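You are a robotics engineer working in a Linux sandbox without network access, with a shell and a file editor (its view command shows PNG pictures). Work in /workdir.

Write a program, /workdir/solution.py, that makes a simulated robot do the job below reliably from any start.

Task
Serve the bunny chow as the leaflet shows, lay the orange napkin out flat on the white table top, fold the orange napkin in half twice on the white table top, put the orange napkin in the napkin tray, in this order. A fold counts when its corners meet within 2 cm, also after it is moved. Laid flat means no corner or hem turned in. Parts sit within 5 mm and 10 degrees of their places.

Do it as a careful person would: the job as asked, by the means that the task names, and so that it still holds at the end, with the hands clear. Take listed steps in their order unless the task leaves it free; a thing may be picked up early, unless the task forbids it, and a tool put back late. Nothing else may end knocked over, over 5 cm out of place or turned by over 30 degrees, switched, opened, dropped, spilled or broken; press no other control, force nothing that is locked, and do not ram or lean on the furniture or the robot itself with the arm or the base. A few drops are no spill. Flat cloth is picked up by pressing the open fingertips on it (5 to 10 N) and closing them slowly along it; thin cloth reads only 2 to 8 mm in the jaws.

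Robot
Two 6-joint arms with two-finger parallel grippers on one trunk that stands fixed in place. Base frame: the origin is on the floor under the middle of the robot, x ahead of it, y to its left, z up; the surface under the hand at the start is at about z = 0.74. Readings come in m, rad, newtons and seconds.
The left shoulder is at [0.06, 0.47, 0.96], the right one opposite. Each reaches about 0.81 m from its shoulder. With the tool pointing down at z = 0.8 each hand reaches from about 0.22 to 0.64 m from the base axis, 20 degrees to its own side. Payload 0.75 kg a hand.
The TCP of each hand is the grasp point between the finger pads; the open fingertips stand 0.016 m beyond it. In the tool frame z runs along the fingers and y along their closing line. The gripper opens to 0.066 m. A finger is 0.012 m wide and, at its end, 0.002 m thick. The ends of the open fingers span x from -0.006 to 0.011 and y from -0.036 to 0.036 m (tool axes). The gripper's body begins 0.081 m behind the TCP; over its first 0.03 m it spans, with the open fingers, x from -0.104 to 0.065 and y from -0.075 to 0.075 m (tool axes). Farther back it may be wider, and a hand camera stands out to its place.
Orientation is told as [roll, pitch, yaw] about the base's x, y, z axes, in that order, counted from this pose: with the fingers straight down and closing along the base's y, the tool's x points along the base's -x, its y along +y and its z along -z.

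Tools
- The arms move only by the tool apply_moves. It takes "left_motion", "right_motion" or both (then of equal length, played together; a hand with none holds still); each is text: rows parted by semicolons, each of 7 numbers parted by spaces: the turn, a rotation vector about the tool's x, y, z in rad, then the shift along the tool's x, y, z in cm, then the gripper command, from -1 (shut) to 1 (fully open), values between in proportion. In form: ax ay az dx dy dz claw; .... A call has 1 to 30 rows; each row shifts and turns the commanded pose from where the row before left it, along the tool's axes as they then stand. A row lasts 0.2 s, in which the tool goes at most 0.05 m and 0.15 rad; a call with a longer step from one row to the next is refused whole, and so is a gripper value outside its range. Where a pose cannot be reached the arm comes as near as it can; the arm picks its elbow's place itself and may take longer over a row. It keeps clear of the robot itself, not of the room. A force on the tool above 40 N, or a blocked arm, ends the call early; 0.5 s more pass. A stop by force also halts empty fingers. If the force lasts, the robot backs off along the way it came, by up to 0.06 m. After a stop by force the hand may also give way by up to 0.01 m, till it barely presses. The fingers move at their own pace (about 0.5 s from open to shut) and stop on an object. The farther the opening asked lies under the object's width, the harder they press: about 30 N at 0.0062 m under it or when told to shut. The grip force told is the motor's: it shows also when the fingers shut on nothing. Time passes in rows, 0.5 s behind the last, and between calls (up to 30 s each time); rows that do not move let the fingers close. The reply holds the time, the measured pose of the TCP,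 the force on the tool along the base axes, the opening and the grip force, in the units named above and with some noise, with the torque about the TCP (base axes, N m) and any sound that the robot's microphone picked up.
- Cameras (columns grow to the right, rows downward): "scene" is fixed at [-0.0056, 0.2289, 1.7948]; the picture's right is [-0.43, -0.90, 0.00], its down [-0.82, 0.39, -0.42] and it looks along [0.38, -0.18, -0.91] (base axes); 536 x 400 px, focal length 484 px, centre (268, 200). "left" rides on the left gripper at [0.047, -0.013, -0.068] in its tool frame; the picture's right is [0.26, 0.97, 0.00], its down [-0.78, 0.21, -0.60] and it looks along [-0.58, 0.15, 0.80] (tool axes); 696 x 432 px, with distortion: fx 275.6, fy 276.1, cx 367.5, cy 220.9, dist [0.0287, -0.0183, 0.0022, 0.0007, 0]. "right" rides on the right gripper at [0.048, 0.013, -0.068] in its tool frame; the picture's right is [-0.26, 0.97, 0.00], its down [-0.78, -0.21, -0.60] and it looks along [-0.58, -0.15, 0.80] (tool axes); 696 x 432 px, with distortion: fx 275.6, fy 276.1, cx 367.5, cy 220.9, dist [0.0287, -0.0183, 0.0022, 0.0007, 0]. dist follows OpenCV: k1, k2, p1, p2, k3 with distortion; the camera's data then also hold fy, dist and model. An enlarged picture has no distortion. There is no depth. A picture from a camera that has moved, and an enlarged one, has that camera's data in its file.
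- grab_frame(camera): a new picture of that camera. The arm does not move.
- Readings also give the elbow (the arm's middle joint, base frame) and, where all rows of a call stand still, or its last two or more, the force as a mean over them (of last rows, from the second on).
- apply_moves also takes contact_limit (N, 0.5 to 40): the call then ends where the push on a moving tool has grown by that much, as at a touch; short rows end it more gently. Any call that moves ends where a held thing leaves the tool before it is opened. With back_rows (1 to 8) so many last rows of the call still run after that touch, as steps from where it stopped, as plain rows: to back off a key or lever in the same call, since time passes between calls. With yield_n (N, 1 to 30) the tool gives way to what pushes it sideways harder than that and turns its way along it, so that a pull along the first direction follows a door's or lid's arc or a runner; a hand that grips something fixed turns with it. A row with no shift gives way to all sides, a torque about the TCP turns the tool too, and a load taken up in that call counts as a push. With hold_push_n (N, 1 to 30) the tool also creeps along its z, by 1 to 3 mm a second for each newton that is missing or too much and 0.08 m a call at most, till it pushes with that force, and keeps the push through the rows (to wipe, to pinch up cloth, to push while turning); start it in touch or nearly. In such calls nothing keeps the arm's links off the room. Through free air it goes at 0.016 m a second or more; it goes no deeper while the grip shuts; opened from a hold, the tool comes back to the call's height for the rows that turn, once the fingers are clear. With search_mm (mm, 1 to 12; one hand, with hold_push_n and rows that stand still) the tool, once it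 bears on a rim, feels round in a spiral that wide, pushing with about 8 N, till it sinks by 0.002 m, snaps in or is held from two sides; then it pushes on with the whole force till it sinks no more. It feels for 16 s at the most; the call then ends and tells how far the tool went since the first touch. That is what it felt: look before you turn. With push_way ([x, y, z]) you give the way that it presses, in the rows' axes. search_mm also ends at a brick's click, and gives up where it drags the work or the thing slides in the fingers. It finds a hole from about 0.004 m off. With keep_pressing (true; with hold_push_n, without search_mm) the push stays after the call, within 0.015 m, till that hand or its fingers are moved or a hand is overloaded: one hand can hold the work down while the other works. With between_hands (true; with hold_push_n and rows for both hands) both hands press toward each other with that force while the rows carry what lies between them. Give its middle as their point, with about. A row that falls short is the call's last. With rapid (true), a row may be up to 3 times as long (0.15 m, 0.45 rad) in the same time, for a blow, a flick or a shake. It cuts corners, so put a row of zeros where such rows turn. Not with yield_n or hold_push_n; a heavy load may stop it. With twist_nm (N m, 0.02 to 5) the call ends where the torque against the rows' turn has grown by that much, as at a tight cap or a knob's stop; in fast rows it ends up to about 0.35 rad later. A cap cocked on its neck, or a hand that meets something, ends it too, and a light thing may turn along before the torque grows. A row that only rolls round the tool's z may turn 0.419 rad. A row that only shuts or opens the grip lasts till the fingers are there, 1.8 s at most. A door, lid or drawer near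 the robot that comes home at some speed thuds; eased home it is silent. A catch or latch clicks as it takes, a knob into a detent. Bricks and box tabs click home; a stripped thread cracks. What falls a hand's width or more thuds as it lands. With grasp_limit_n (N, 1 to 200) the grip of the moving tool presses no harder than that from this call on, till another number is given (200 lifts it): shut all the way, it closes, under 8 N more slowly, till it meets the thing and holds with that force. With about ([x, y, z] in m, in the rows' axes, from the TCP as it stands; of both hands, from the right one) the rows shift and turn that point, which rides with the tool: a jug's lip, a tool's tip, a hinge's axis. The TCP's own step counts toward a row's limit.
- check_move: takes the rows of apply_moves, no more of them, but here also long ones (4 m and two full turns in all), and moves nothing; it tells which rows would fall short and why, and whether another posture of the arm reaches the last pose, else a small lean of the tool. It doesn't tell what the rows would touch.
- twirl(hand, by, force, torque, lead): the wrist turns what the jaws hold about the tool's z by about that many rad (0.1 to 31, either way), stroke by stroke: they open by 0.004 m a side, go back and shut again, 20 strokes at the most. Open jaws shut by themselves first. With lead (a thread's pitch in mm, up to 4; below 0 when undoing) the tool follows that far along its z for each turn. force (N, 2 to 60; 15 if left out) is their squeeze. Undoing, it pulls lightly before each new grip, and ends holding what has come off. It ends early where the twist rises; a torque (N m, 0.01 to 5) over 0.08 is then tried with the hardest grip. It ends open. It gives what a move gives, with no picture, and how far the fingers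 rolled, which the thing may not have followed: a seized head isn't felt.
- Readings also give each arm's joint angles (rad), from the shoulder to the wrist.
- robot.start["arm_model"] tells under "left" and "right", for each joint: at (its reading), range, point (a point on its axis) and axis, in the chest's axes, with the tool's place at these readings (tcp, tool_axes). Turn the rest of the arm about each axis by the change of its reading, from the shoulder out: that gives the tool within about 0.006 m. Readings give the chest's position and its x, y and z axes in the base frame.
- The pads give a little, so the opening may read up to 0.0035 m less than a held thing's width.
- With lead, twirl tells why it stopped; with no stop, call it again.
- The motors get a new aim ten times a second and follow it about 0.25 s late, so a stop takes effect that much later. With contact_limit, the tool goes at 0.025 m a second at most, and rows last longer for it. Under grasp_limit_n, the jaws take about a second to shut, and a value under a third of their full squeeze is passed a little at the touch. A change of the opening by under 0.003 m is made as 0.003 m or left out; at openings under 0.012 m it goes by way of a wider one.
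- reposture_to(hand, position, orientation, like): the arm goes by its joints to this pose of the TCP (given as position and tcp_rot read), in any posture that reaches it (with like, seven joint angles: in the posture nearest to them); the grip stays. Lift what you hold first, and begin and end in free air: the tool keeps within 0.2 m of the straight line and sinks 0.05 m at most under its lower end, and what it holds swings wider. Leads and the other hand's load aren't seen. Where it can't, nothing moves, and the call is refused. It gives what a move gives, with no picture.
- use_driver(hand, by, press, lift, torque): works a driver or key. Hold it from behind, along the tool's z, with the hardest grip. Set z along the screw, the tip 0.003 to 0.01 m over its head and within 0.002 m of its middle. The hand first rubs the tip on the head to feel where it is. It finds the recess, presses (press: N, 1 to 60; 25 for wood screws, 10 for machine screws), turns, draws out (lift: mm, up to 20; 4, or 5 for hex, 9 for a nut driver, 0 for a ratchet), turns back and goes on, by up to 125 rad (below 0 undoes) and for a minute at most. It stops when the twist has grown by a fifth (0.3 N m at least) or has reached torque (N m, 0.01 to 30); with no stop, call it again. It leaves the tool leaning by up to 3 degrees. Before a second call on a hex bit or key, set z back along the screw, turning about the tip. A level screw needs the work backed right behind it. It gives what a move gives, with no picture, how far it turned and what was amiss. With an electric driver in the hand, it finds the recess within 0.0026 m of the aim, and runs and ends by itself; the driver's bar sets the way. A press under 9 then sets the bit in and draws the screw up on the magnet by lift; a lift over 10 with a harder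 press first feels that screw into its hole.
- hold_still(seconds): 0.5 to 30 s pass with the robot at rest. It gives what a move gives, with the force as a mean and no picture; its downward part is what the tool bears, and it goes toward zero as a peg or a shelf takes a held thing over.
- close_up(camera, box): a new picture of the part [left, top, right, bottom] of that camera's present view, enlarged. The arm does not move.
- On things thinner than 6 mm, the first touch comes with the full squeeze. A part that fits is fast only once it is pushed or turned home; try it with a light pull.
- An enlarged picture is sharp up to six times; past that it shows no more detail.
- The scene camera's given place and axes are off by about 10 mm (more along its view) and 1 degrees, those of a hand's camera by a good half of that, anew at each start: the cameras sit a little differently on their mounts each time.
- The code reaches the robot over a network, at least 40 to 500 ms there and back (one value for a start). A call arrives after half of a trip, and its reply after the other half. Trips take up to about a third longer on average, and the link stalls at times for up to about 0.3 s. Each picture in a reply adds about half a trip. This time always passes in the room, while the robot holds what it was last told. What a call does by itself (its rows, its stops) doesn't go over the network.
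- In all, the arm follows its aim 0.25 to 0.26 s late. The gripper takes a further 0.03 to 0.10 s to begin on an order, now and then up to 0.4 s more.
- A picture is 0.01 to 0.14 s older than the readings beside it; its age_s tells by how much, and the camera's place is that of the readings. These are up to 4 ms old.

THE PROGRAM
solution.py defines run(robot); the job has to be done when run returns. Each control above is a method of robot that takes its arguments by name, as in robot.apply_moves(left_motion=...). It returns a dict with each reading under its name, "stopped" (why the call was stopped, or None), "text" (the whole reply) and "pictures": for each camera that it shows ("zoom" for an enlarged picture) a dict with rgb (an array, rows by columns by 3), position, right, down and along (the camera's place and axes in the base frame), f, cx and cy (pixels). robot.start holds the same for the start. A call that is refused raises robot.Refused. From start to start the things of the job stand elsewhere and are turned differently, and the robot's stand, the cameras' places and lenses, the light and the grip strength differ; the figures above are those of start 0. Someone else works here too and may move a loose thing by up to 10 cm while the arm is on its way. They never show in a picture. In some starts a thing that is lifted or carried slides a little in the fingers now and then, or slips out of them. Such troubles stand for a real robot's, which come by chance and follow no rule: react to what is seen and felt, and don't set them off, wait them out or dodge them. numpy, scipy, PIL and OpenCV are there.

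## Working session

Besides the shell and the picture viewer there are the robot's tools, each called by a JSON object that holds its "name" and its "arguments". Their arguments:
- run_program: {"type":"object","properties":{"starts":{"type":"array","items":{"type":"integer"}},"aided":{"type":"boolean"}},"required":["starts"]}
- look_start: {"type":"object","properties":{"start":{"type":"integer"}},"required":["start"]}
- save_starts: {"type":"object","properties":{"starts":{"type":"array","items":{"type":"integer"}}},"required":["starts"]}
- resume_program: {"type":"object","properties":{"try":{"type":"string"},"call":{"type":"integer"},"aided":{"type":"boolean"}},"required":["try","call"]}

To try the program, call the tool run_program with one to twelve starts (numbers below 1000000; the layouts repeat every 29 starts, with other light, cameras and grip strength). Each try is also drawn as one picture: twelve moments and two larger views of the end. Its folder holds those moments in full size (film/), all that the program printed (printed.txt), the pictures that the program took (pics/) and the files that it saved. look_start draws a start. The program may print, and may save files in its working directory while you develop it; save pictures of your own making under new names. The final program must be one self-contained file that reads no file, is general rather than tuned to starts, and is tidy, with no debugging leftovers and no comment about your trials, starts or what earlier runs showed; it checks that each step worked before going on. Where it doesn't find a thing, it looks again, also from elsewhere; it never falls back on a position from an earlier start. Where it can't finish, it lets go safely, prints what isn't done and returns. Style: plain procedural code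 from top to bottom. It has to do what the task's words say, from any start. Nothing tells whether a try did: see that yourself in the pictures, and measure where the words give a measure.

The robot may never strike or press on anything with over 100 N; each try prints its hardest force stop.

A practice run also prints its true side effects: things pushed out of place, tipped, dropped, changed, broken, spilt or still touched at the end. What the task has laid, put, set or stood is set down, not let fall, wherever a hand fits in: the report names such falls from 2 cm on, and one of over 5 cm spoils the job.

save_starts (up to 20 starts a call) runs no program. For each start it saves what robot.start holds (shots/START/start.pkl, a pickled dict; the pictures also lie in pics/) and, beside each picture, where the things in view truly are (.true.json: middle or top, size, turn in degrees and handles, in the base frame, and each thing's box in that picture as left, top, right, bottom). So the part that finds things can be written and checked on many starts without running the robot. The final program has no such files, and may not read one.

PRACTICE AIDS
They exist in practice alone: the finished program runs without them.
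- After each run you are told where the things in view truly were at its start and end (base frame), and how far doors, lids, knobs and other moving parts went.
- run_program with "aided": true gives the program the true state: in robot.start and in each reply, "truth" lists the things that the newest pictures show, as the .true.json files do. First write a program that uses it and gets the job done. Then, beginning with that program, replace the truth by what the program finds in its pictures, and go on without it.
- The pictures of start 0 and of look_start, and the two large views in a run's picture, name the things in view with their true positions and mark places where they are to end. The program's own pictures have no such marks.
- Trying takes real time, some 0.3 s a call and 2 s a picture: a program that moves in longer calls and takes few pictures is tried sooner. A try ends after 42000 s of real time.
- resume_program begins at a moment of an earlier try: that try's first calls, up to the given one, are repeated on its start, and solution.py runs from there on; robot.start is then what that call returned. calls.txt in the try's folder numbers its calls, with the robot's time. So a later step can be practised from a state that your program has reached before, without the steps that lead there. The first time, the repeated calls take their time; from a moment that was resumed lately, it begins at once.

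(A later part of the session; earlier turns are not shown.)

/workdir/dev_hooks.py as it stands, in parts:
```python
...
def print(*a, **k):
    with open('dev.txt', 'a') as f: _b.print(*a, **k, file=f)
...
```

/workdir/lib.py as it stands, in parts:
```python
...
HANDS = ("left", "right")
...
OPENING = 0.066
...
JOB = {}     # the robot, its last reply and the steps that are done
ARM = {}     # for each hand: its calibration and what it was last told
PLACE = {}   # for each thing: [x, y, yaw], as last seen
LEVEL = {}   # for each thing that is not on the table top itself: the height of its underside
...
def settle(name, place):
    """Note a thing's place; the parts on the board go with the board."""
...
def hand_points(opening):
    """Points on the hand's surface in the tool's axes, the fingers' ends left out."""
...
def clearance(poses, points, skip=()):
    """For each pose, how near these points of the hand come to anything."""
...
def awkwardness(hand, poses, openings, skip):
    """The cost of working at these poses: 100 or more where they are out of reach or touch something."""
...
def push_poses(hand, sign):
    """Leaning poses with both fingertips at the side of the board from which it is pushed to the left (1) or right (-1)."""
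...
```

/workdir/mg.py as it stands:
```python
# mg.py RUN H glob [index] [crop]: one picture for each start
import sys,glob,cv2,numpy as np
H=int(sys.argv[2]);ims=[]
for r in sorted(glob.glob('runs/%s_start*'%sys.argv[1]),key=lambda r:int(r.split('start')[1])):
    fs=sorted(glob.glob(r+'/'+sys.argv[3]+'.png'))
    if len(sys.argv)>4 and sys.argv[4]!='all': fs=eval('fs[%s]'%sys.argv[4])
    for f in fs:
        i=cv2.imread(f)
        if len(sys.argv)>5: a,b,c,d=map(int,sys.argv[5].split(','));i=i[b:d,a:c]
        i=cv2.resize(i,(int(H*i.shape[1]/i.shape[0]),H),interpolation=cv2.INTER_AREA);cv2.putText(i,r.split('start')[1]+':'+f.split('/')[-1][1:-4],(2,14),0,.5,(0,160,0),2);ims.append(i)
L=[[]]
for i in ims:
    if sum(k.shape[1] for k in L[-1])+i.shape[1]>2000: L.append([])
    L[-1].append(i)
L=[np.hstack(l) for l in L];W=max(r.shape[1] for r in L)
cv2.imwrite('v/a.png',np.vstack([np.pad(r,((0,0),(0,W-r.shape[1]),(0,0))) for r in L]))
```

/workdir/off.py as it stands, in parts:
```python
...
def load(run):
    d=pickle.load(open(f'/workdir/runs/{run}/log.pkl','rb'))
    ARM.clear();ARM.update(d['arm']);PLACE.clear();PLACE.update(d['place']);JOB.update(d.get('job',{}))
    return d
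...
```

View /workdir/v/a.png

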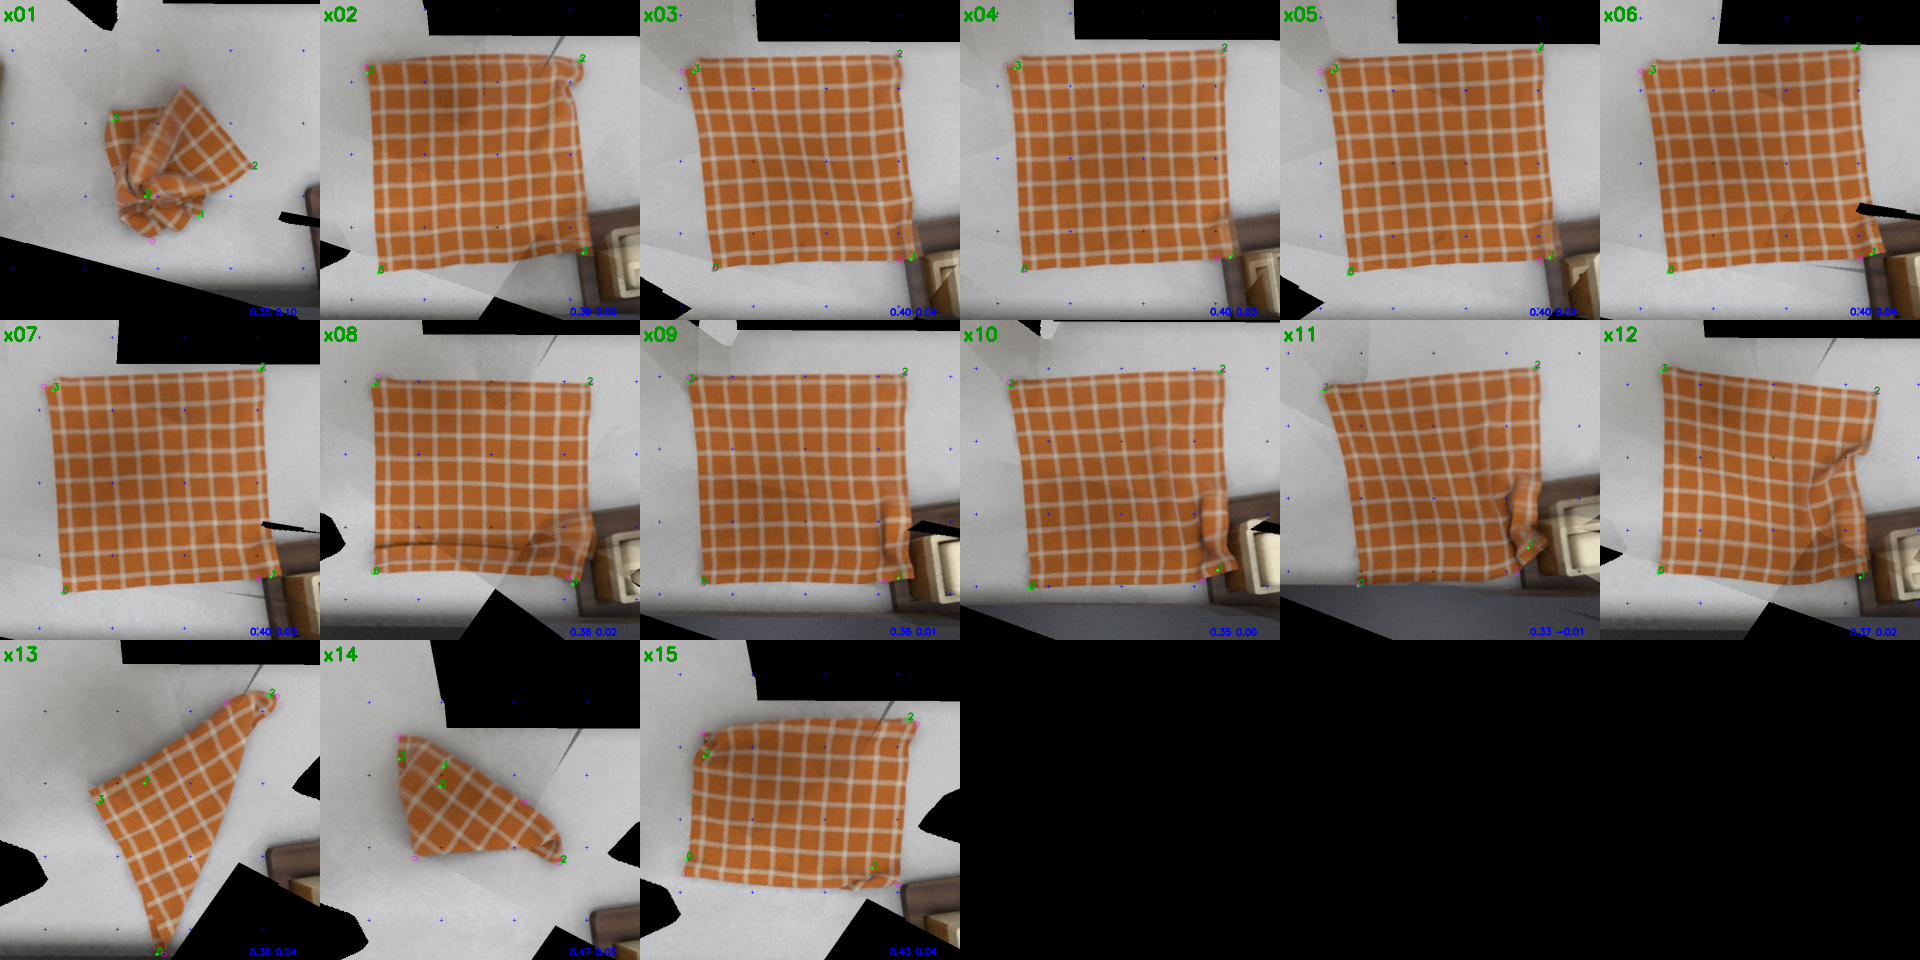

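```bash
cd /workdir; cat src/p6_board.py; sed -n 58,68p runs/182_start86/dev.txt | cut -c1-200; tail -22 runs/182_start86/dev.txt | cut -c1-200; grep -h -A4 "^NAPKIN" runs/182_start*/dev.txt | cut -c1-150 | grep -v "LAY\|found\|checkpoint\|^--"
```

```text
# ---------------------------------------------------------------- making room for the napkin

NAPKIN = 0.298


def napkin_spot():
    """The middle of the place where the napkin is to be spread: before the leaflet, beside the tray."""
    farthest = PLACE["leaflet"][0] if "leaflet" in PLACE else JOB["edge"] + 0.41
    x = min(max(JOB["edge"] + 0.185, 0.42), farthest - 0.185)
    return np.array([max(x, 0.365), min(0.03, outline("tray")[:, 1].min() - 0.19)])


def see_board():
    """Measure the board, looking farther around where it has been moved."""
    hand = nearer_hand(PLACE["board"])
    for distance, reach in ((0.3, 0.04), (0.36, 0.14)):
        view = look_at(hand, PLACE["board"], distance)
        if measure(view, "board", 0.0) or measure(view, "board", reach):
            return True
    return False


def push_poses(hand, sign):
    """Leaning poses with both fingertips at the side of the board from which it is pushed to the left (1) or right (-1)."""
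    yaw = PLACE["board"][2]
    push = sign * np.pi / 2 + wrap(yaw - sign * np.pi / 2, np.pi / 2)
    touch = PLACE["board"][:2] - SIZE["board"][int(abs(np.cos(push - yaw)) < 0.7)] * way(push)
    return unwound(hand, [[*touch, TABLE + 0.007, 0.0, -lean * np.cos(flip), push + flip]
                          for lean in np.arange(0.2, 1.05, 0.1) for flip in (0.0, np.pi)])


def slide_board(target):
    """Push the board, with what is on it, sideways to this point.  True once it is seen there."""
    for _ in range(8):
        if not see_board():
            return False
        ahead, aside = np.clip(target[:2] - PLACE["board"][:2], -0.06, 0.06)
        print('   slide', PLACE['board'], target)  #D
        if abs(aside) < 0.012:
            return True
        sign, plans = np.sign(aside), []
        before = np.array([0, -0.014 * sign, 0, 0, 0, 0])
        after = np.array([np.clip(ahead, -0.2 * abs(aside), 0.2 * abs(aside)), aside, 0, 0, 0, 0])
        for hand in HANDS:
            poses = push_poses(hand, sign)
            cost = (awkwardness(hand, poses, np.full(len(poses), OPENING), ["board", "heap"]) + np.abs(poses[:, 4])
                    + strain(hand, poses + before) + strain(hand, poses + after))
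            plans.append((cost.min(), hand, cost.argmin()))
        cost, hand, choice = min(plans)
        if cost > 100:
            return False
        planned = push_poses(hand, sign)[choice]
        print('   push', hand, planned, cost)  #D
        park(other(hand))
        travel(hand, raised(planned + before, 0.06), OPENING)
        measure(look(hand), "board", 0.14)
        pose = push_poses(hand, sign)[choice]
        if length(pose[:2] - planned[:2]) < 0.015:
            lower({hand: pose + before}, [0.03, 0.012, 0.0])
            creep({hand: pose + after}, pace=0.005)
            creep({hand: raised(pose + after + before, 0.008)})
            glide({hand: raised(pose + after + before, 0.07)}, pace=0.012, fine=True)
            renew_aim(hand)
            settle("board", PLACE["board"] + after[:3])
    return False


def make_room():
    """Push the board to the right until the napkin has room beside it."""
    excess = outline("board")[:, 1].max() - (JOB["spot"][1] - 0.195)
    return excess < 0.012 or slide_board(PLACE["board"][:2] - [0, excess])
   held spoon 15 0.68 [-0.5  0.4  0.4] [-0.   0.3  0.3]
   aim [0. 0. 0. 0. 0. 0.] (78, 0.94)
   EST-TRUE held [-0.1 -1.9  1.8] base [ 1.7 -1.8] yaw -83
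   pressed [-0.4  1.   3.5] 9.6   end [-0.4  1.   3.5] 9.6
   seen [-0.3 -0.3] yaw 3.3 high -1.6 tilt 2.9 share 0.78 0.0
   TRUE spoon [-0.6  2.2] yaw 1 tilt 0 [0.749, 0.761]
checkpoint served call 390 time 542.1
NAPKIN spot [0.3787 0.03  ] 0.2080000000000001 [ 0.5637 -0.1315 -0.004 ] [0.3976 0.4274 1.4021]
   slide [ 0.2461 -0.2237  4.8578] [ 0.2448 -0.2866]
checkpoint room call 393 time 547.9
LAY share 0.287 slack 211 [0.   0.33 0.94 0.59] 299,117,0 271,44,9 338,-29,1 404,162,1 open 0.3 top 64 d01,12,23,30,02,13 [79, 99, 202, 114, 151, 178]
   span 0.25203981412086895 [0.0018, 0.0021]
 284,186,88 273,-78,74 272,-119,295 255,158,291 open 0.09 top 322 d01,12,23,30,02,13 [265, 225, 278, 207, 369, 321]
 346,191,1 333,-65,1 505,-116,0 483,161,6 open 0.68 top 28 d01,12,23,30,02,13 [256, 179, 278, 140, 346, 271]
LAY share 0.731 slack 97 [0.36 0.8  0.31 0.67] 346,191,1 333,-65,1 538,-114,1 487,167,5 open 0.74 top 22 d01,12,23,30,02,13 [256, 211, 286, 143, 360, 278]
   found [[0.52, 0.17, 4.08, 0.36], [0.33, 0.2, 5.28, 0.8], [0.31, -0.1, 0.8, 0.31], [0.53, -0.13, 2.0, 0.67]]
   pair 1 {'left': array([0.325, 0.195, 5.28 , 0.804])}
   corner left [-0.002 -0.002  0.08   0.11 ]
   take {'left': array([ 0.3332,  0.1685,  0.74  ,  0.    , -0.45  , -0.1378])}
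   touch [ 2 -1  4] 6N 36 loose [12] gap [(0.0038, 6)] 0 [3]
   tested [0.0021]
   span None [0.0021, 0.0458]
 310,204,66 327,-39,3 535,-107,1 484,177,2 open 0.7 top 82 d01,12,23,30,02,13 [252, 219, 289, 187, 389, 267]
 499,200,16 333,26,12 310,-57,1 374,47,5 open 0.27 top 47 d01,12,23,30,02,13 [241, 87, 122, 198, 319, 47]
   slide [ 0.2458 -0.2246  4.8533] [ 0.2463 -0.2268  4.8678]
Not done: napkin laid flat, first fold, second fold, napkin in the tray
END ['loaf', 'plug', 'chutney', 'carrot', 'raita', 'spoon', 'board back in its place'] 1326.7
   TRUE loaf [0.5 2. ] yaw 0 tilt 0 [0.749, 0.809]
   TRUE plug [-0.8  0.1] yaw 0 tilt 0 [0.8, 0.824]
   TRUE chutney [-0.4 -1.2] yaw 0 tilt 0 [0.749, 0.781]
   TRUE carrot [-0.2 -1.2] yaw 0 tilt 0 [0.749, 0.781]
   TRUE raita [-0.2 -0.9] yaw 0 tilt 0 [0.749, 0.781]
   TRUE spoon [-1.9  0.4] yaw 1 tilt 0 [0.749, 0.761]
NAPKIN spot [0.42 0.03] 0.22900000000000012 [ 0.6568 -0.1405 -0.052 ] [0.4499 0.4043 0.1859]
   slide [ 0.3528 -0.2046  4.5369] [ 0.3528 -0.2883]
   push right [ 0.3723 -0.0943  0.747   0.      0.2     1.3953] 0.4381390724980016
   slide [ 0.3431 -0.2658  4.55  ] [ 0.3528 -0.2883]
   push right [ 0.3612 -0.1553  0.747   0.      0.3     1.4085] 0.30000000000000004
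NAPKIN spot [0.42 0.03] 0.18100000000000008 [ 0.6054 -0.1675  0.02  ] [0.4598 0.4479 0.5314]
   slide [ 0.3479 -0.2022  4.6749] [ 0.3478 -0.2796]
   push right [ 0.3521 -0.0903  0.747   0.      0.2     1.5333] 0.23462708797324752
   slide [ 0.3461 -0.2628  4.6817] [ 0.3478 -0.2796]
   push right [ 0.3495 -0.1509  0.747   0.      0.2     1.5401] 0.23462708797324702
NAPKIN spot [0.42   0.0267] 0.17800000000000007 [ 0.6157 -0.193   0.036 ] [0.4223 0.3514 1.0742]
   slide [ 0.3246 -0.2692  5.0201] [ 0.3259 -0.2972]
   push right [ 0.2907 -0.1625  0.747   0.      0.3     1.8785] 0.30000000000000004
   slide [ 0.3332 -0.2954  5.0329] [ 0.3259 -0.2972]
NAPKIN spot [0.4141 0.03  ] 0.17800000000000007 [ 0.5991 -0.268  -0.004 ] [ 0.3066  0.3469 -0.0223]
   pair 1 {'left': array([0.51 , 0.111, 4.   , 0.755]), 'right': array([ 0.424, -0.105,  1.28 ,  0.798])}
NAPKIN spot [0.4097 0.03  ] 0.17500000000000007 [ 0.5947 -0.2155  0.004 ] [0.4417 0.445  1.2114]
   slide [ 0.3128 -0.1735  4.7242] [ 0.3139 -0.2772]
   push right [ 0.3115 -0.0615  0.747   0.      0.2     1.5826] 0.25332117407833166
   slide [ 0.3142 -0.2358  4.7379] [ 0.3139 -0.2772]
   push right [ 0.3113 -0.1239  0.747   0.      0.2     1.5964] 0.25332117407833166
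NAPKIN spot [0.4093 0.0169] 0.17200000000000007 [ 0.5943 -0.262  -0.076 ] [0.3637 0.3455 0.641 ]
   slide [ 0.2893 -0.1745  4.7865] [ 0.2888 -0.2954]
   push right [ 0.2811 -0.0628  0.747   0.      0.3     1.6449] 0.3251974767432583
   slide [ 0.2947 -0.2343  4.8015] [ 0.2888 -0.2954]
   push right [ 0.2848 -0.1228  0.747   0.      0.3     1.6599] 0.32519747674325783
NAPKIN spot [0.4144 0.03  ] 0.17500000000000007 [ 0.5994 -0.1495  0.084 ] [0.3975 0.4519 0.4022]
   slide [ 0.2848 -0.1762  4.7345] [ 0.2842 -0.2786]
   push right [ 0.2823 -0.0642  0.747   0.      0.3     1.5929] 0.31770347710358443
   slide [ 0.2862 -0.2382  4.743 ] [ 0.2842 -0.2786]
   push right [ 0.2828 -0.1263  0.747   0.      0.3     1.6014] 0.31770347710358704
NAPKIN spot [0.42 0.03] 0.18700000000000008 [ 0.6158 -0.1615 -0.02  ] [0.3138 0.4451 0.0399]
   slide [ 0.3101 -0.1696  4.5944] [ 0.3093 -0.2848]
   push right [ 0.3233 -0.0584  0.747   0.      0.2     1.4528] 0.34112554825430086
   slide [ 0.3029 -0.2301  4.6032] [ 0.3093 -0.2848]
   push right [ 0.3151 -0.1188  0.747   0.      0.3     1.4616] 0.30000000000000004
NAPKIN spot [0.377 0.03 ] 0.18700000000000008 [ 0.562  -0.1735 -0.028 ] [0.3626 0.3814 0.1774]
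   pair 1 {'left': array([0.477, 0.211, 4.08 , 0.91 ]), 'right': array([0.455, 0.005, 1.6  , 0.928])}
NAPKIN spot [0.3787 0.03  ] 0.2080000000000001 [ 0.5637 -0.1315 -0.004 ] [0.3976 0.4274 1.4021]
   slide [ 0.2461 -0.2237  4.8578] [ 0.2448 -0.2866]
NAPKIN spot [0.42 0.03] 0.18100000000000008 [ 0.6165 -0.1585 -0.028 ] [0.3821 0.4332 0.2211]
   slide [ 0.295  -0.2046  4.6819] [ 0.2943 -0.2794]
   push right [ 0.2984 -0.0927  0.747   0.      0.3     1.5404] 0.30000000000000004
   slide [ 0.2932 -0.2666  4.6839] [ 0.2943 -0.2794]
   push right [ 0.2964 -0.1546  0.747   0.      0.3     1.5424] 0.30000000000000004
NAPKIN spot [0.42 0.03] 0.22300000000000011 [ 0.6693 -0.1465 -0.012 ] [0.3742 0.4044 0.0391]
   slide [ 0.3401 -0.1678  4.6103] [ 0.3405 -0.284 ]
   push right [ 0.3515 -0.0563  0.747   0.      0.2     1.4687] 0.4010910697854362
   slide [ 0.3342 -0.2318  4.6144] [ 0.3405 -0.284 ]
   push right [ 0.3452 -0.1204  0.747   0.      0.2     1.4728] 0.2106230651584688
```

```bash
cd /workdir; sed -n 1,58p src/p4_room.py; cat > t70.py <<'E'
import pickle,sys
from lib import *
import lib
np.set_printoptions(precision=3,suppress=True,linewidth=170)
d=pickle.load(open('runs/182_start86/ck_served.pkl','rb'))
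ARM.update(d['arm']);PLACE.update(d['place']);LEVEL.update(d['level']);JOB.update(d['job'])
print(d['dev']['truth'].keys());print([ (k,v['centre'],v['yaw']) for k,v in d['dev']['truth'].items() if 'board' in k],PLACE['board'])
b=PLACE['board'].copy()
for dx in (0,.01,.02,.03):
  for dy,sign in ((0,-1),(-.06,1)):
    settle('board',b+[dx,dy,0])
    for hand in HANDS:
        P=push_poses(hand,sign)
        print(dx,sign,hand,P[0,:2],awkwardness(hand,P,np.full(len(P),OPENING),['board','heap']).round()[:12],(clearance(P,hand_points(OPENING),['board','heap'])*1e3).round()[:6])
E
python3 t70.py
```

```text
# ---------------------------------------------------------------- keeping clear

# The hand's body as boxes of (x from, x to, half y, back from, back to), counted from the fingertips.
HAND_BOXES = ((-0.04, 0.028, 0.078, 0.088, 0.122), (0.028, 0.062, 0.024, 0.085, 0.11),
              (-0.12, -0.04, 0.027, 0.11, 0.155), (-0.043, 0.025, 0.04, 0.13, 0.21))
DECK_FRONT, DECK_TOP = 0.165, 0.89


def hand_points(opening):
    """Points on the hand's surface in the tool's axes, the fingers' ends left out."""
    points = [(x, sign * (opening / 2 + y), -back) for back in (0.008, 0.018, 0.03, 0.045, 0.06, 0.075)
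              for x in (-0.005 - 0.4 * back, 0.0, 0.005 + 0.26 * back)
              for y in (0.09 * back, 0.002 + min(0.42 * back, 0.028)) for sign in (-1, 1)]
    for low, high, half, *backs in HAND_BOXES:
        points += [(x, y, -back) for x in np.linspace(low, high, 3) for y in np.linspace(-half, half, 2 + int(half / 0.015))
                   for back in backs]
    return np.array(points)


def clearance(poses, points, skip=()):
    """For each pose, how near these points of the hand come to anything."""
    points = poses[..., None, :3] + points @ np.swapaxes(attitude(poses), -1, -2)
    gaps = [points[..., 2] - TABLE + 0.012, np.maximum(points[..., 0] - DECK_FRONT + 0.01, points[..., 2] - DECK_TOP)]
    gaps += [np.maximum(*distance_to(name, points)) for name in PLACE if name in SIZE and name not in skip]
    if "leaflet" in PLACE:
        aside = np.abs(own_frame(PLACE["leaflet"], points)[..., 1]) - LEAFLET_HALF
        gaps.append(np.max([0.9 * before_leaflet(points), aside, points[..., 2] - TABLE - LEAFLET_HEIGHT], 0) - 0.004)
    return np.min(gaps, 0).min(-1)


def unwound(hand, poses):
    """These poses, with each yaw on the turn that the wrist can take."""
    poses, outward = np.array(poses, float), bearing(hand, poses)
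    poses[..., 5] = outward + wrap(poses[..., 5] - outward)
    return poses


def strain(hand, poses):
    """0 where the arm is at ease, rising to 1 near its limits and to 100 beyond them."""
    q = joints_for(hand, poses)
    room = np.minimum(q - JOINT_LOW, JOINT_HIGH - q).min(-1)
    return np.where(reachable(hand, poses), np.maximum(np.clip(1 - room / 0.2, 0, 1), np.clip(2 - q[..., 2] / 0.4, 0, 1)), 100.0)


def backed(poses, by):
    """These poses, drawn back along the fingers."""
    poses = np.array(poses, float)
    poses[..., :3] -= by * attitude(poses)[..., 2]
    return poses


def combinations(*choices):
    return np.stack(np.meshgrid(*choices, indexing="ij"), -1).reshape(-1, len(choices))


def travel(hand, goal, opening=None, load=None, skip=(), pace=0.03):
dict_keys(['serving board', 'curry-filled loaf', 'bread plug', 'sambal spoon', 'carrot sambal dish', 'chutney dish', 'raita dish', 'orange napkin', 'white table top', 'tray', 'leaflet', 'napkin tray'])
[('serving board', [0.244, -0.221, 0.748], -81.0)] [ 0.245 -0.224  4.86 ]
0 -1 left [ 0.228 -0.113] [120. 200. 122. 200. 128. 134. 131. 134. 135. 138. 200. 200.] [-11. -13. -13. -15. -15. -16.]
0 -1 right [ 0.228 -0.113] [120. 123. 122. 125. 128. 131. 131. 134. 134. 137. 138. 140.] [-11. -13. -13. -15. -15. -16.]
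0 1 left [ 0.261 -0.395] [200. 200. 200. 200. 200. 200. 200. 200. 200. 200. 200. 200.] [ 3.  7.  6. 10. 10. 12.]
0 1 right [ 0.261 -0.395] [  4.   2.   2.   0.   1.   0.   0.   0.   1.   0. 200.   0.] [ 3.  7.  6. 10. 10. 12.]
0.01 -1 left [ 0.238 -0.113] [108. 200. 110. 200. 112. 115. 114. 117. 117. 119. 200. 200.] [-1. -3. -3. -5. -5. -6.]
0.01 -1 right [ 0.238 -0.113] [108. 110. 110. 112. 112. 114. 115. 117. 117. 119. 119. 121.] [-1. -3. -3. -5. -5. -6.]
0.01 1 left [ 0.271 -0.395] [200. 200. 200. 200. 200. 200. 200. 200. 200. 200. 200. 200.] [ 3.  7.  6. 10. 10. 12.]
0.01 1 right [ 0.271 -0.395] [4. 2. 2. 0. 1. 0. 0. 0. 1. 0. 1. 0.] [ 3.  7.  6. 10. 10. 12.]
0.02 -1 left [ 0.248 -0.113] [  4. 200.   2.   6.   3.   5.   4.   6.   6. 107. 200. 200.] [4. 7. 7. 5. 5. 4.]
0.02 -1 right [ 0.248 -0.113] [  3.   2.   2.   3.   3.   4.   4.   5.   6. 107. 107. 108.] [4. 7. 7. 5. 5. 4.]
0.02 1 left [ 0.281 -0.395] [200. 200. 200. 200. 200. 200. 200. 200. 200. 200. 200. 200.] [ 3.  7.  6. 10. 10. 12.]
0.02 1 right [ 0.281 -0.395] [4. 2. 2. 0. 1. 0. 0. 0. 0. 0. 1. 0.] [ 3.  7.  6. 10. 10. 12.]
0.03 -1 left [ 0.258 -0.113] [  4. 200.   1.   1.   0.   1.   0.   0.   1.   1.   2. 200.] [ 4. 11. 10. 15. 15. 14.]
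0.03 -1 right [ 0.258 -0.113] [3. 0. 1. 0. 0. 0. 0. 0. 0. 1. 1. 1.] [ 4. 11. 10. 15. 15. 14.]
0.03 1 left [ 0.291 -0.395] [200. 200. 200. 200. 200. 200. 200. 200. 200. 200. 200. 200.] [ 3.  7.  6. 10. 10. 12.]
0.03 1 right [ 0.291 -0.395] [4. 2. 2. 0. 1. 0. 0. 0. 0. 0. 1. 0.] [ 3.  7.  6. 10. 10. 12.]
```

```bash
cd /workdir; grep -h "F2\|TRAY\|BESIDE" runs/182_start*/dev.txt | cut -c1-120; python3 mg.py 182 330 'x*_L4' all 150,150,490,490
```

```text
F2 max 15 rel 6,-2,-12 5,-2,-14 -5,-6,-12 c3 [468. -75.  15.] open 0.27 top 15
BESIDE max 16 rel 7,-1,-12 6,-1,-15 -3,-6,-13 c3 [436.  90.  16.] open 0.27 top 16
TRAY max 12 rel 7,-1,-9 7,-2,-10 2,-5,-11 c3 [396. 319.  20.] open 0.27 top 20
F2 max 34 rel 14,6,-2 -13,-15,1 -11,-13,0 c3 [466. -78.   6.] open 0.28 top 16
BESIDE max 33 rel 14,6,-4 -12,-14,-1 -9,-12,-2 c3 [556. 147.   8.] open 0.28 top 18
TRAY max 27 rel 10,4,-2 -10,-14,0 -7,-12,-1 c3 [445. 352.  13.] open 0.28 top 23
F2 max 23 rel 7,2,4 -4,14,16 -10,-1,0 c3 [467. -85.   2.] open 0.26 top 18
BESIDE max 21 rel 8,0,4 -4,13,16 -8,-1,0 c3 [217. 121.   2.] open 0.26 top 18
TRAY max 21 rel 3,-1,5 -9,11,15 -4,0,-2 c3 [324. 312.   9.] open 0.26 top 24
F2 max 12 rel 3,-3,-6 1,-5,-8 -8,-5,-8 c3 [477. -63.  12.] open 0.26 top 14
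BESIDE max 13 rel 2,-2,-7 1,-3,-10 -8,-4,-10 c3 [240.  43.  14.] open 0.26 top 14
TRAY max 8 rel 2,-2,-3 2,-5,-5 -3,-4,-6 c3 [237. 270.  14.] open 0.26 top 16
F2 max 27 rel 4,0,-2 2,-3,-3 -19,-13,-2 c3 [465. -74.   4.] open 0.26 top 25
BESIDE max 26 rel 5,2,-2 2,-1,-3 -18,-10,-1 c3 [274. 178.   4.] open 0.27 top 20
TRAY max 16 rel 5,2,-3 4,-2,-5 -8,-7,-4 c3 [346. 401.  11.] open 0.27 top 20
F2 max 23 rel 5,-3,-2 -4,-2,-3 -15,9,-2 c3 [466. -86.   7.] open 0.26 top 24
BESIDE max 24 rel 4,-2,-2 -4,-2,-3 -16,8,-4 c3 [492.  60.  10.] open 0.27 top 25
TRAY max 15 rel 6,-4,-1 3,-4,-5 -8,-2,-5 c3 [352. 244.  11.] open 0.27 top 25
F2 max 22 rel 1,-2,-5 -3,-4,-6 -19,-11,-4 c3 [473. -77.   7.] open 0.26 top 23
BESIDE max 21 rel 2,-1,-6 -3,-3,-7 -17,-10,-5 c3 [454. 142.   8.] open 0.27 top 25
TRAY max 14 rel 6,1,-6 5,-1,-7 -6,-6,-6 c3 [364. 357.  13.] open 0.27 top 19
F2 max 50 rel -18,-11,-4 16,25,-6 -16,-13,-5 c3 [468. -76.   7.] open 0.28 top 24
BESIDE max 49 rel -17,-10,-4 16,26,-6 -14,-11,-5 c3 [256. 144.   7.] open 0.28 top 24
TRAY max 50 rel 0,0,-4 28,38,10 1,-1,-5 c3 [233. 375.  12.] open 0.28 top 23
TRAY max 49 rel 0,0,-3 31,37,-6 1,-1,-4 c3 [235. 384.  12.] open 0.29 top 22
F2 max 23 rel 14,-4,-15 9,-3,-15 -7,-11,-14 c3 [449. -82.  16.] open 0.26 top 19
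BESIDE max 22 rel 15,-3,-15 10,-3,-15 -7,-9,-14 c3 [344.  76.  16.] open 0.26 top 21
TRAY max 21 rel 15,-2,-14 14,-3,-15 2,-6,-15 c3 [302. 303.  21.] open 0.26 top 21
F2 max 16 rel 3,1,-4 -3,-4,-8 -11,-5,-8 c3 [468. -84.  11.] open 0.27 top 17
BESIDE max 16 rel 3,1,-4 -2,-4,-8 -10,-5,-8 c3 [378. 116.  11.] open 0.27 top 17
TRAY max 10 rel 4,1,-3 1,-5,-7 -3,-4,-8 c3 [333. 342.  16.] open 0.27 top 19
F2 max 53 rel 5,1,-1 1,5,-2 -39,-28,0 c3 [474. -84.   3.] open 0.28 top 22
BESIDE max 51 rel 6,1,0 1,6,-1 -37,-26,2 c3 [330.  99.   2.] open 0.28 top 26
TRAY max 51 rel 18,14,16 18,14,10 -13,-21,-5 c3 [326. 318.  14.] open 0.29 top 30
TRAY max 49 rel 25,11,-3 23,11,-4 -13,-20,-1 c3 [321. 332.  10.] open 0.29 top 30
```

View /workdir/v/a.png

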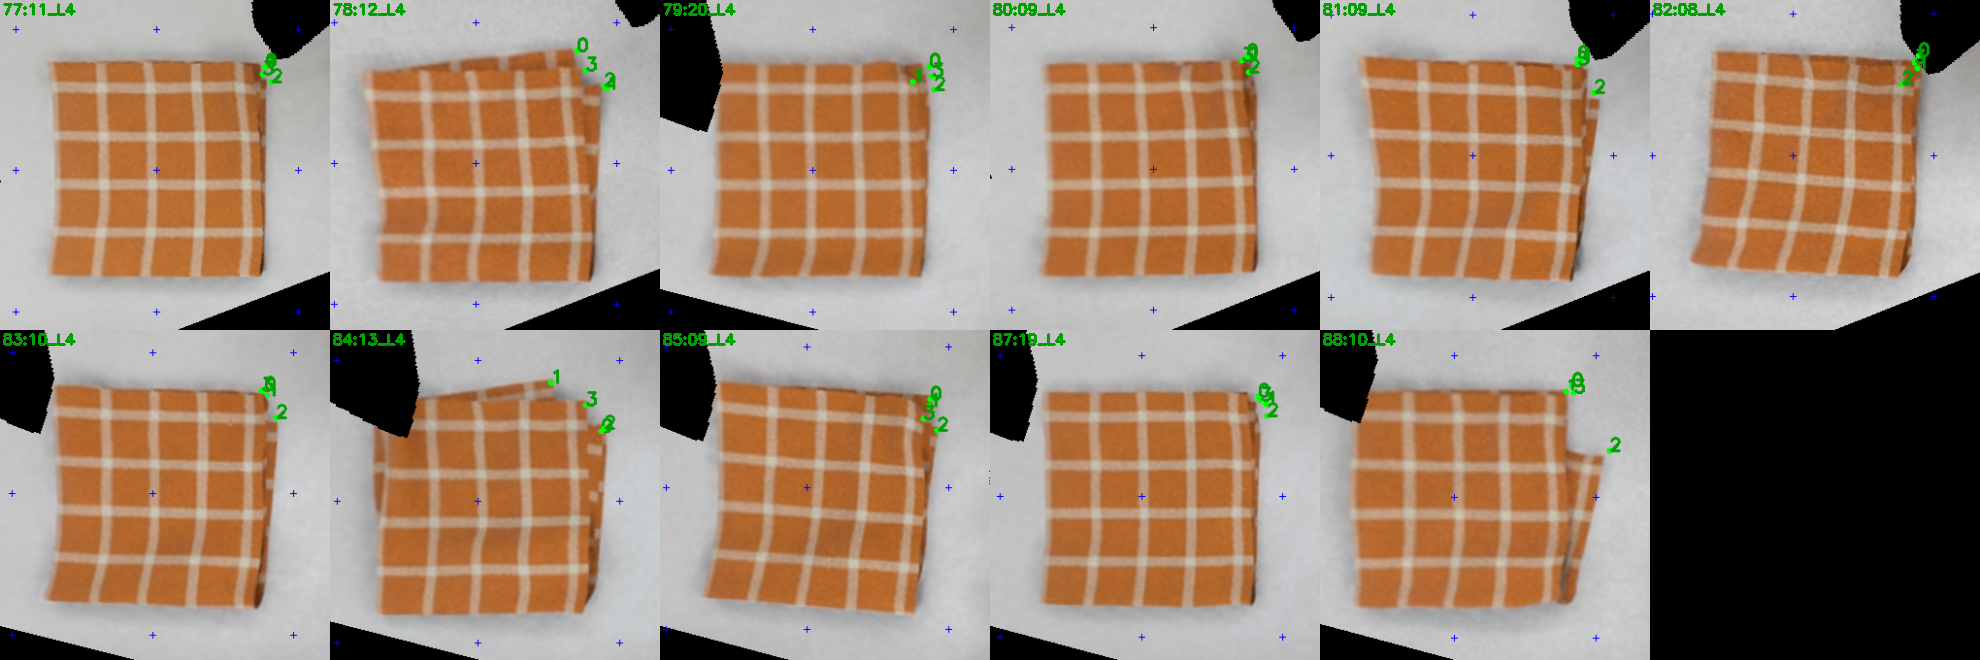

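```bash
cd /workdir; grep -n "grasp_limit\|def shut\|def pinch" e[3-7]*.py | cut -c1-200 | head -30; for s in 77 80 87 81 82 83 85; do echo == $s; awk '/FOLD 2/{b=""} {b=b"\n"$0} /F2 max/{print b; exit}' runs/182_start$s/dev.txt | grep "FOLD\|touch\|pinched\|LIFTED\|hang\|low\|off" | cut -c1-150; done
```

```text
e39.py:17:    glide({hand: raised(pose, 0.04) for hand, pose in poses.items()}, pace=0.015, opening=opening, grasp_limit_n=200)
e41.py:15:        glide({hand: raised(pose, 0.04) for hand, pose in poses.items()}, pace=0.015, opening=.048, grasp_limit_n=200)
e45.py:13:        glide({h:raised(g[h],.04)},pace=.02,opening=op,grasp_limit_n=200);lower(g,[.022,.01,.003]);press(g,8,.02);t0=JOB['reply']['time']
e45.py:20:        if k==3: set_opening(g,0,grasp_limit_n=20)
e60.py:7:def pinch(h,grip,span):
== 77
FOLD 2 1>2: 2,-1,0 0>2: -294,4,0 3>2: -291,5,8 | z 1 top 12 max 296
   touch [ 1 -1  4] 7N 46 [0 1 3] 7N 47 loose [14, 15] gap [(0.0041, 5), (0.005, 6)] 2 [5, 3]
   pinched U 31 L 32 shift -5/-5 y 5,-8 top 20
LIFTED 2 seen [[122, 125], [120, 120]] true [119 112 121 115] [-23 -25 -24 -26] h [43, 46] [0.0041, 0.005] True
   hang 1>2: -4,4,-3 0>2: -6,2,-1 3>2: -12,2,6 | z 21 top 168 max 13
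   low [10, 10] [0.0041, 0.005] 1>2: -9,-3,-1 0>2: -9,-2,0 3>2: -5,-6,13 | z 3 top 24 max 15
   hang 1>2: -7,2,-1 0>2: -11,-1,-1 3>2: -16,-2,9 | z 30 top 177 max 19
   low [10, 12] [0.0041, 0.005] 1>2: -7,-2,0 0>2: -8,-5,1 3>2: -7,-10,13 | z 3 top 25 max 17
   hang 1>2: -1,-1,-7 0>2: -3,-1,-4 3>2: -10,-2,3 | z 16 top 173 max 14
   low [9, 11] [0.0041, 0.005] 1>2: -10,-4,-2 0>2: -10,-3,0 3>2: -6,-7,12 | z 3 top 23 max 15
   off 1>2: -10,-3,-2 0>2: -11,-3,0 3>2: -5,-6,12 | z 3 top 15 max 15
== 80
FOLD 2 1>2: 2,3,-1 0>2: -293,-5,-1 3>2: -292,-3,0 | z 2 top 9 max 295
   touch [-1  0  3] 6N 44 [0 1 2] 7N 48 loose [13, 17] gap [(0.0039, 6), (0.0055, 3)] 2 [4, 3]
   pinched U 32 L 32 shift -1/-1 y 2,-4 top 21
LIFTED 2 seen [[119, 119], [117, 118]] true [111 121 113 122] [-18 -14 -20 -13] h [45, 43] [0.0039, 0.0055] True
   hang 1>2: -3,6,-2 0>2: -16,-1,0 3>2: -26,-2,7 | z 24 top 170 max 27
   low [10, 11] [0.0039, 0.0055] 1>2: -8,0,1 0>2: -9,-3,2 3>2: -8,-6,11 | z 4 top 23 max 15
   hang 1>2: -3,6,-2 0>2: -15,-3,-1 3>2: -31,-9,6 | z 31 top 176 max 33
   low [11, 11] [0.0039, 0.0055] 1>2: -7,-1,1 0>2: -8,-4,2 3>2: -8,-8,10 | z 4 top 23 max 15
   hang 1>2: -2,2,-7 0>2: -10,0,-2 3>2: -15,-1,2 | z 12 top 177 max 16
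   low [11, 12] [0.0039, 0.0055] 1>2: -9,-1,0 0>2: -10,-2,2 3>2: -9,-6,8 | z 4 top 24 max 13
   off 1>2: -9,0,0 0>2: -11,-1,2 3>2: -8,-5,8 | z 4 top 14 max 12
== 87
FOLD 2 1>2: -8,7,0 0>2: -281,9,2 3>2: -284,6,8 | z 1 top 16 max 284
   touch [-1  0  1] 6N 44 [2 1 3] 7N 48 loose [14, 14] gap [(0.0026, 33), (0.0051, 8)] 2 [3, 5]
   pinched U 19 L 12 shift 1/0 y 7,6 top 24
LIFTED 2 seen [[120, 119], [121, 123]] true [121 112 117 113] [-21 -26 -26 -26] h [43, 44] [0.0026, 0.0051] True
   hang 1>2: -2,1,2 0>2: -33,-7,-2 3>2: -52,-7,10 | z 34 top 178 max 54
   low [11, 15] [0.0026, 0.0051] 1>2: -7,-4,0 0>2: -14,-5,4 3>2: -12,-6,8 | z 4 top 26 max 16
   hang 1>2: 0,-2,-7 0>2: -21,-5,-3 3>2: -27,-3,1 | z 22 top 178 max 28
   low [11, 14] [0.0026, 0.0051] 1>2: -14,-3,-1 0>2: -14,-3,3 3>2: -11,0,8 | z 2 top 26 max 15
   hang 1>2: -1,1,-3 0>2: -25,-5,-2 3>2: -26,1,6 | z 28 top 173 max 27
   low [12, 15] [0.0026, 0.0051] 1>2: -9,-1,0 0>2: -15,-6,4 3>2: -12,-5,8 | z 3 top 27 max 17
   off 1>2: -8,-1,0 0>2: -14,-6,4 3>2: -11,-5,8 | z 3 top 17 max 16
== 81
FOLD 2 1>2: 0,3,-1 0>2: -293,-2,-1 3>2: -292,1,1 | z 2 top 9 max 293
   touch [ 1 -1  3] 6N 44 [1 0 3] 7N 46 loose [14, 16] gap [(0.0043, 5), (0.0026, 28)] 2 [4, 3]
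   pinched U 32 L 32 shift -0/-0 y -3,-3 top 21
LIFTED 2 seen [[122, 118], [120, 123]] true [111 124 111 125] [-17 -10 -21  -9] h [43, 44] [0.0043, 0.0026] True
   hang 1>2: -18,5,-9 0>2: -27,2,-8 3>2: -44,7,1 | z 18 top 159 max 44
   low [9, 8] [0.0046, 0.0026] 1>2: -27,-11,-3 0>2: -31,-15,-1 3>2: -23,-15,0 | z 4 top 24 max 34
   hang 1>2: -21,6,-9 0>2: -33,2,-7 3>2: -44,0,-4 | z 9 top 171 max 44
   low [9, 10] [0.0046, 0.0026] 1>2: -19,-6,-1 0>2: -19,-6,1 3>2: -18,-8,2 | z 2 top 24 max 20
   hang 1>2: -9,2,-11 0>2: -18,1,-8 3>2: -30,1,-4 | z 11 top 165 max 30
   low [10, 10] [0.0046, 0.0026] 1>2: -19,-6,-2 0>2: -24,-11,-1 3>2: -19,-11,2 | z 3 top 24 max 27
   off 1>2: -22,-8,-1 0>2: -24,-11,0 3>2: -20,-11,2 | z 2 top 25 max 27
== 82
FOLD 2 1>2: -3,4,0 0>2: -298,1,0 3>2: -296,1,1 | z 1 top 10 max 298
   touch [ 1 -1  3] 7N 46 [0 1 3] 6N 47 loose [14, 15] gap [(0.0039, 5), (0.0025, 33)] 0 [3, 3]
   pinched U 36 L 35 shift -0/-2 y -0,-3 top 18
LIFTED 2 seen [[123, 121], [123, 119]] true [112 122 111 124] [-19 -22 -24 -24] h [43, 44] [0.0038, 0.0025] True
   hang 1>2: 1,9,-6 0>2: -37,8,-7 3>2: -32,0,-4 | z 20 top 173 max 38
   low [15, 10] [0.0017, 0.0025] 1>2: -13,25,-3 0>2: -19,33,-3 3>2: -19,26,-1 | z 4 top 25 max 38
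   hang 1>2: -25,18,-1 0>2: -32,16,-4 3>2: -29,11,0 | z 26 top 168 max 36
   low [13, 10] [0.0017, 0.0024] 1>2: -11,20,-2 0>2: -17,24,-2 3>2: -18,17,0 | z 3 top 25 max 30
   hang 1>2: -26,15,-2 0>2: -33,14,-4 3>2: -31,13,4 | z 34 top 175 max 36
   low [13, 10] [0.0017, 0.0024] 1>2: -10,13,-2 0>2: -20,15,0 3>2: -16,9,1 | z 6 top 24 max 25
   off 1>2: -10,12,-1 0>2: -19,13,0 3>2: -14,10,2 | z 5 top 24 max 23
== 83
FOLD 2 1>2: -3,1,0 0>2: -296,0,0 3>2: -294,2,5 | z 1 top 7 max 296
   touch [-1 -1  2] 6N 44 [1 1 3] 7N 45 loose [14, 15] gap [(0.0023, 33), (0.0023, 33)] 0 [3, 3]
   pinched U 33 L 31 shift -2/-2 y -3,-9 top 18
LIFTED 2 seen [[121, 117], [121, 123]] true [115 123 113 127] [-18 -20 -21 -17] h [45, 42] [0.0023, 0.0023] True
   hang 1>2: -16,2,-2 0>2: -17,-2,-5 3>2: -29,3,5 | z 28 top 172 max 29
   low [12, 12] [0.0023, 0.0023] 1>2: -17,-8,-2 0>2: -21,-9,-1 3>2: -21,-11,5 | z 3 top 27 max 24
   hang 1>2: -23,5,-2 0>2: -23,0,-5 3>2: -24,7,9 | z 36 top 179 max 26
   low [11, 12] [0.0023, 0.0023] 1>2: -14,-6,-2 0>2: -21,-10,-2 3>2: -16,-9,5 | z 3 top 27 max 24
   hang 1>2: -12,2,-3 0>2: -13,-3,-5 3>2: -20,1,2 | z 24 top 176 max 20
   low [11, 12] [0.0025, 0.0023] 1>2: -15,-6,-2 0>2: -20,-7,-1 3>2: -21,-10,5 | z 3 top 27 max 23
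   off 1>2: -16,-5,-2 0>2: -20,-7,-1 3>2: -19,-9,4 | z 3 top 23 max 22
== 85
FOLD 2 1>2: -1,2,0 0>2: -297,2,0 3>2: -288,0,11 | z 1 top 12 max 297
   touch [0 0 2] 7N 44 [1 1 4] 6N 47 loose [15, 15] gap [(0.0022, 33), (0.0026, 33)] 0 [2, 5]
   pinched U 33 L 32 shift 1/2 y -2,-0 top 22
LIFTED 2 seen [[120, 117], [124, 123]] true [123 106 122 116] [-11 -17 -13 -20] h [45, 45] [0.0022, 0.0026] False
   hang 1>2: -11,2,-7 0>2: -16,2,-6 3>2: -34,8,14 | z 18 top 176 max 37
   low [10, 13] [0.0024, 0.0026] 1>2: -16,-6,0 0>2: -18,0,0 3>2: -10,-5,15 | z 1 top 26 max 19
   hang 1>2: -9,7,-4 0>2: -11,10,-3 3>2: -20,13,16 | z 23 top 170 max 29
   low [9, 14] [0.0024, 0.0026] 1>2: -13,-3,-1 0>2: -16,-1,-1 3>2: -6,-8,15 | z 2 top 26 max 20
   hang 1>2: -12,10,-4 0>2: -14,10,-5 3>2: -18,11,18 | z 33 top 176 max 28
   low [11, 13] [0.0024, 0.0024] 1>2: -16,-4,-1 0>2: -20,-3,-1 3>2: -6,-9,14 | z 2 top 26 max 21
   off 1>2: -17,-5,-1 0>2: -22,-4,-1 3>2: -9,-10,14 | z 2 top 19 max 23
```

```bash
cd /workdir; for s in 77 79 83 85 87; do echo == $s; grep "^LAY" runs/182_start$s/dev.txt | tail -3 | cut -c1-130;  grep -A14 "^FOLD 1" runs/182_start$s/dev.txt | grep "FOLD 1\|off\|STRIP\|touch" | cut -c1-150; done
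```

```text
== 77
LAY share 0.954 slack 7 [0.63 0.96 0.97 0.64] 297,182,1 289,-113,1 566,-118,1 584,161,1 open 0.98 top 13 d01,12,23,30,02,13 [295, 
LAY share 0.834 slack 50 [0.62 0.92 0.91 0.68] 330,187,1 301,-104,2 539,-133,1 590,146,12 open 0.85 top 25 d01,12,23,30,02,13 [292
LAY share 0.942 slack 9 [0.57 0.93 0.87 0.76] 321,200,1 275,-92,1 553,-141,1 602,141,12 open 0.96 top 12 d01,12,23,30,02,13 [296, 
FOLD 1 2>1: -277,5,0 3>0: -287,21,0 | z 1 top 13 
   touch [ 1 -1  3] 7N 44 [ 3 -1  2] 6N 43 loose [14, 14] gap [(0.002, 29), (0.002, 29)] 0 [4, 2]
FOLD 1 2>1: -282,0,0 3>0: -287,10,11 | z 1 top 12 
   touch [1 1 4] 8N 40 [0 1 2] 6N 35 loose [14, 12] gap [(0.002, 28), (0.002, 29)] 0 [4, 2]
   off 2>1: -1,-2,0 3>0: 0,2,8 | z 1 top 13 
STRIP share 0.482 [0.8  0.69 0.92 0.68] [140. 148. 299. 300.] 2>1: -2,1,0 3>0: 3,2,8 | z 1 top 12 
== 79
LAY share 0.957 slack 5 [0.   0.85 0.96 0.77] 245,166,1 519,164,10 536,-119,5 242,-125,5 open 0.98 top 10 d01,12,23,30,02,13 [274,
LAY share 0.949 slack 13 [0.41 0.83 0.87 0.41] 309,178,1 587,164,12 577,-119,1 297,-117,3 open 0.96 top 12 d01,12,23,30,02,13 [279
LAY share 0.955 slack 5 [0.32 0.94 0.87 0.61] 305,184,1 587,160,12 576,-125,1 290,-110,3 open 0.98 top 12 d01,12,23,30,02,13 [283,
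FOLD 1 2>3: -286,0,-2 1>0: -283,9,11 | z 3 top 12 
   touch [0 0 3] 7N 44 [-1  0  2] 8N 42 loose [14, 13] gap [(0.0022, 10), (0.0019, 30)] 0 [4, 3]
   off 2>3: 4,-2,2 1>0: 9,9,11 | z 1 top 15 
STRIP share 0.479 [0.86 0.83 0.86 0.66] [142. 144. 299. 301.] 2>3: -2,-4,2 1>0: 11,-6,11 | z 1 top 15 
== 83
LAY share 0.915 slack 28 [0.98 0.   0.97 0.68] 304,173,1 305,-111,1 593,-95,1 591,195,8 open 0.95 top 8 d01,12,23,30,02,13 [284, 2
LAY share 0.910 slack 6 [0.87 0.93 0.96 0.44] 298,181,1 309,-108,1 600,-103,1 589,190,8 open 0.97 top 12 d01,12,23,30,02,13 [289, 
LAY share 0.916 slack 6 [0.86 0.93 0.94 0.46] 296,184,1 307,-106,1 601,-104,1 588,190,8 open 0.96 top 12 d01,12,23,30,02,13 [290, 
FOLD 1 2>1: -294,4,0 3>0: -292,0,7 | z 1 top 12 
   touch [ 2 -1  2] 8N 44 [0 0 2] 9N 42 loose [12, 14] gap [(0.0017, 33), (0.0019, 33)] 0 [2, 6]
   off 2>1: 1,3,0 3>0: -2,2,5 | z 1 top 9 
STRIP share 0.478 [0.84 0.78 0.98 0.84] [144. 146. 294. 298.] 2>1: 3,-1,0 3>0: 2,2,5 | z 1 top 7 
== 85
LAY share 0.883 slack 38 [0.   0.89 0.96 0.53] 268,188,4 261,-102,1 524,-118,1 531,157,1 open 0.91 top 17 d01,12,23,30,02,13 [290,
LAY share 0.943 slack 14 [0.64 0.94 0.91 0.38] 263,179,4 255,-114,1 539,-112,1 544,166,1 open 0.96 top 12 d01,12,23,30,02,13 [293,
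LAY share 0.957 slack 9 [0.66 0.88 0.91 0.73] 261,184,2 255,-112,1 548,-116,1 547,165,1 open 0.98 top 12 d01,12,23,30,02,13 [296, 
FOLD 1 2>1: -293,0,0 3>0: -286,15,-1 | z 1 top 12 
   touch [ 0 -1  1] 6N 44 [0 0 3] 7N 44 loose [15, 13] gap [(0.0019, 32), (0.0019, 34)] 0 [3, 4]
   off 2>1: 2,-1,1 3>0: 1,8,10 | z 1 top 11 
STRIP share 0.480 [0.86 0.77 0.94 0.72] [142. 144. 298. 298.] 2>1: 1,-2,0 3>0: 9,-1,11 | z 1 top 12 
== 87
LAY share 0.905 slack 23 [0.   0.93 0.88 0.59] 304,171,1 301,-125,1 577,-121,1 585,161,1 open 0.94 top 10 d01,12,23,30,02,13 [296,
LAY share 0.932 slack 14 [0.68 0.95 0.95 0.72] 301,163,1 301,-132,2 586,-122,1 589,169,5 open 0.98 top 9 d01,12,23,30,02,13 [295, 
LAY share 0.943 slack 7 [0.61 0.93 0.93 0.74] 297,169,1 298,-127,1 587,-125,1 590,166,5 open 0.98 top 6 d01,12,23,30,02,13 [296, 2
FOLD 1 2>1: -289,0,0 3>0: -293,5,4 | z 1 top 6 
   touch [1 1 0] 8N 42 [0 2 2] 8N 44 loose [14, 14] gap [(0.0019, 33), (0.0019, 33)] 0 [1, 2]
   off 2>1: 4,0,0 3>0: -5,6,2 | z 1 top 11 
STRIP share 0.471 [0.9  0.82 0.88 0.77] [144. 145. 293. 299.] 2>1: 1,-4,0 3>0: 6,7,2 | z 1 top 9 
```

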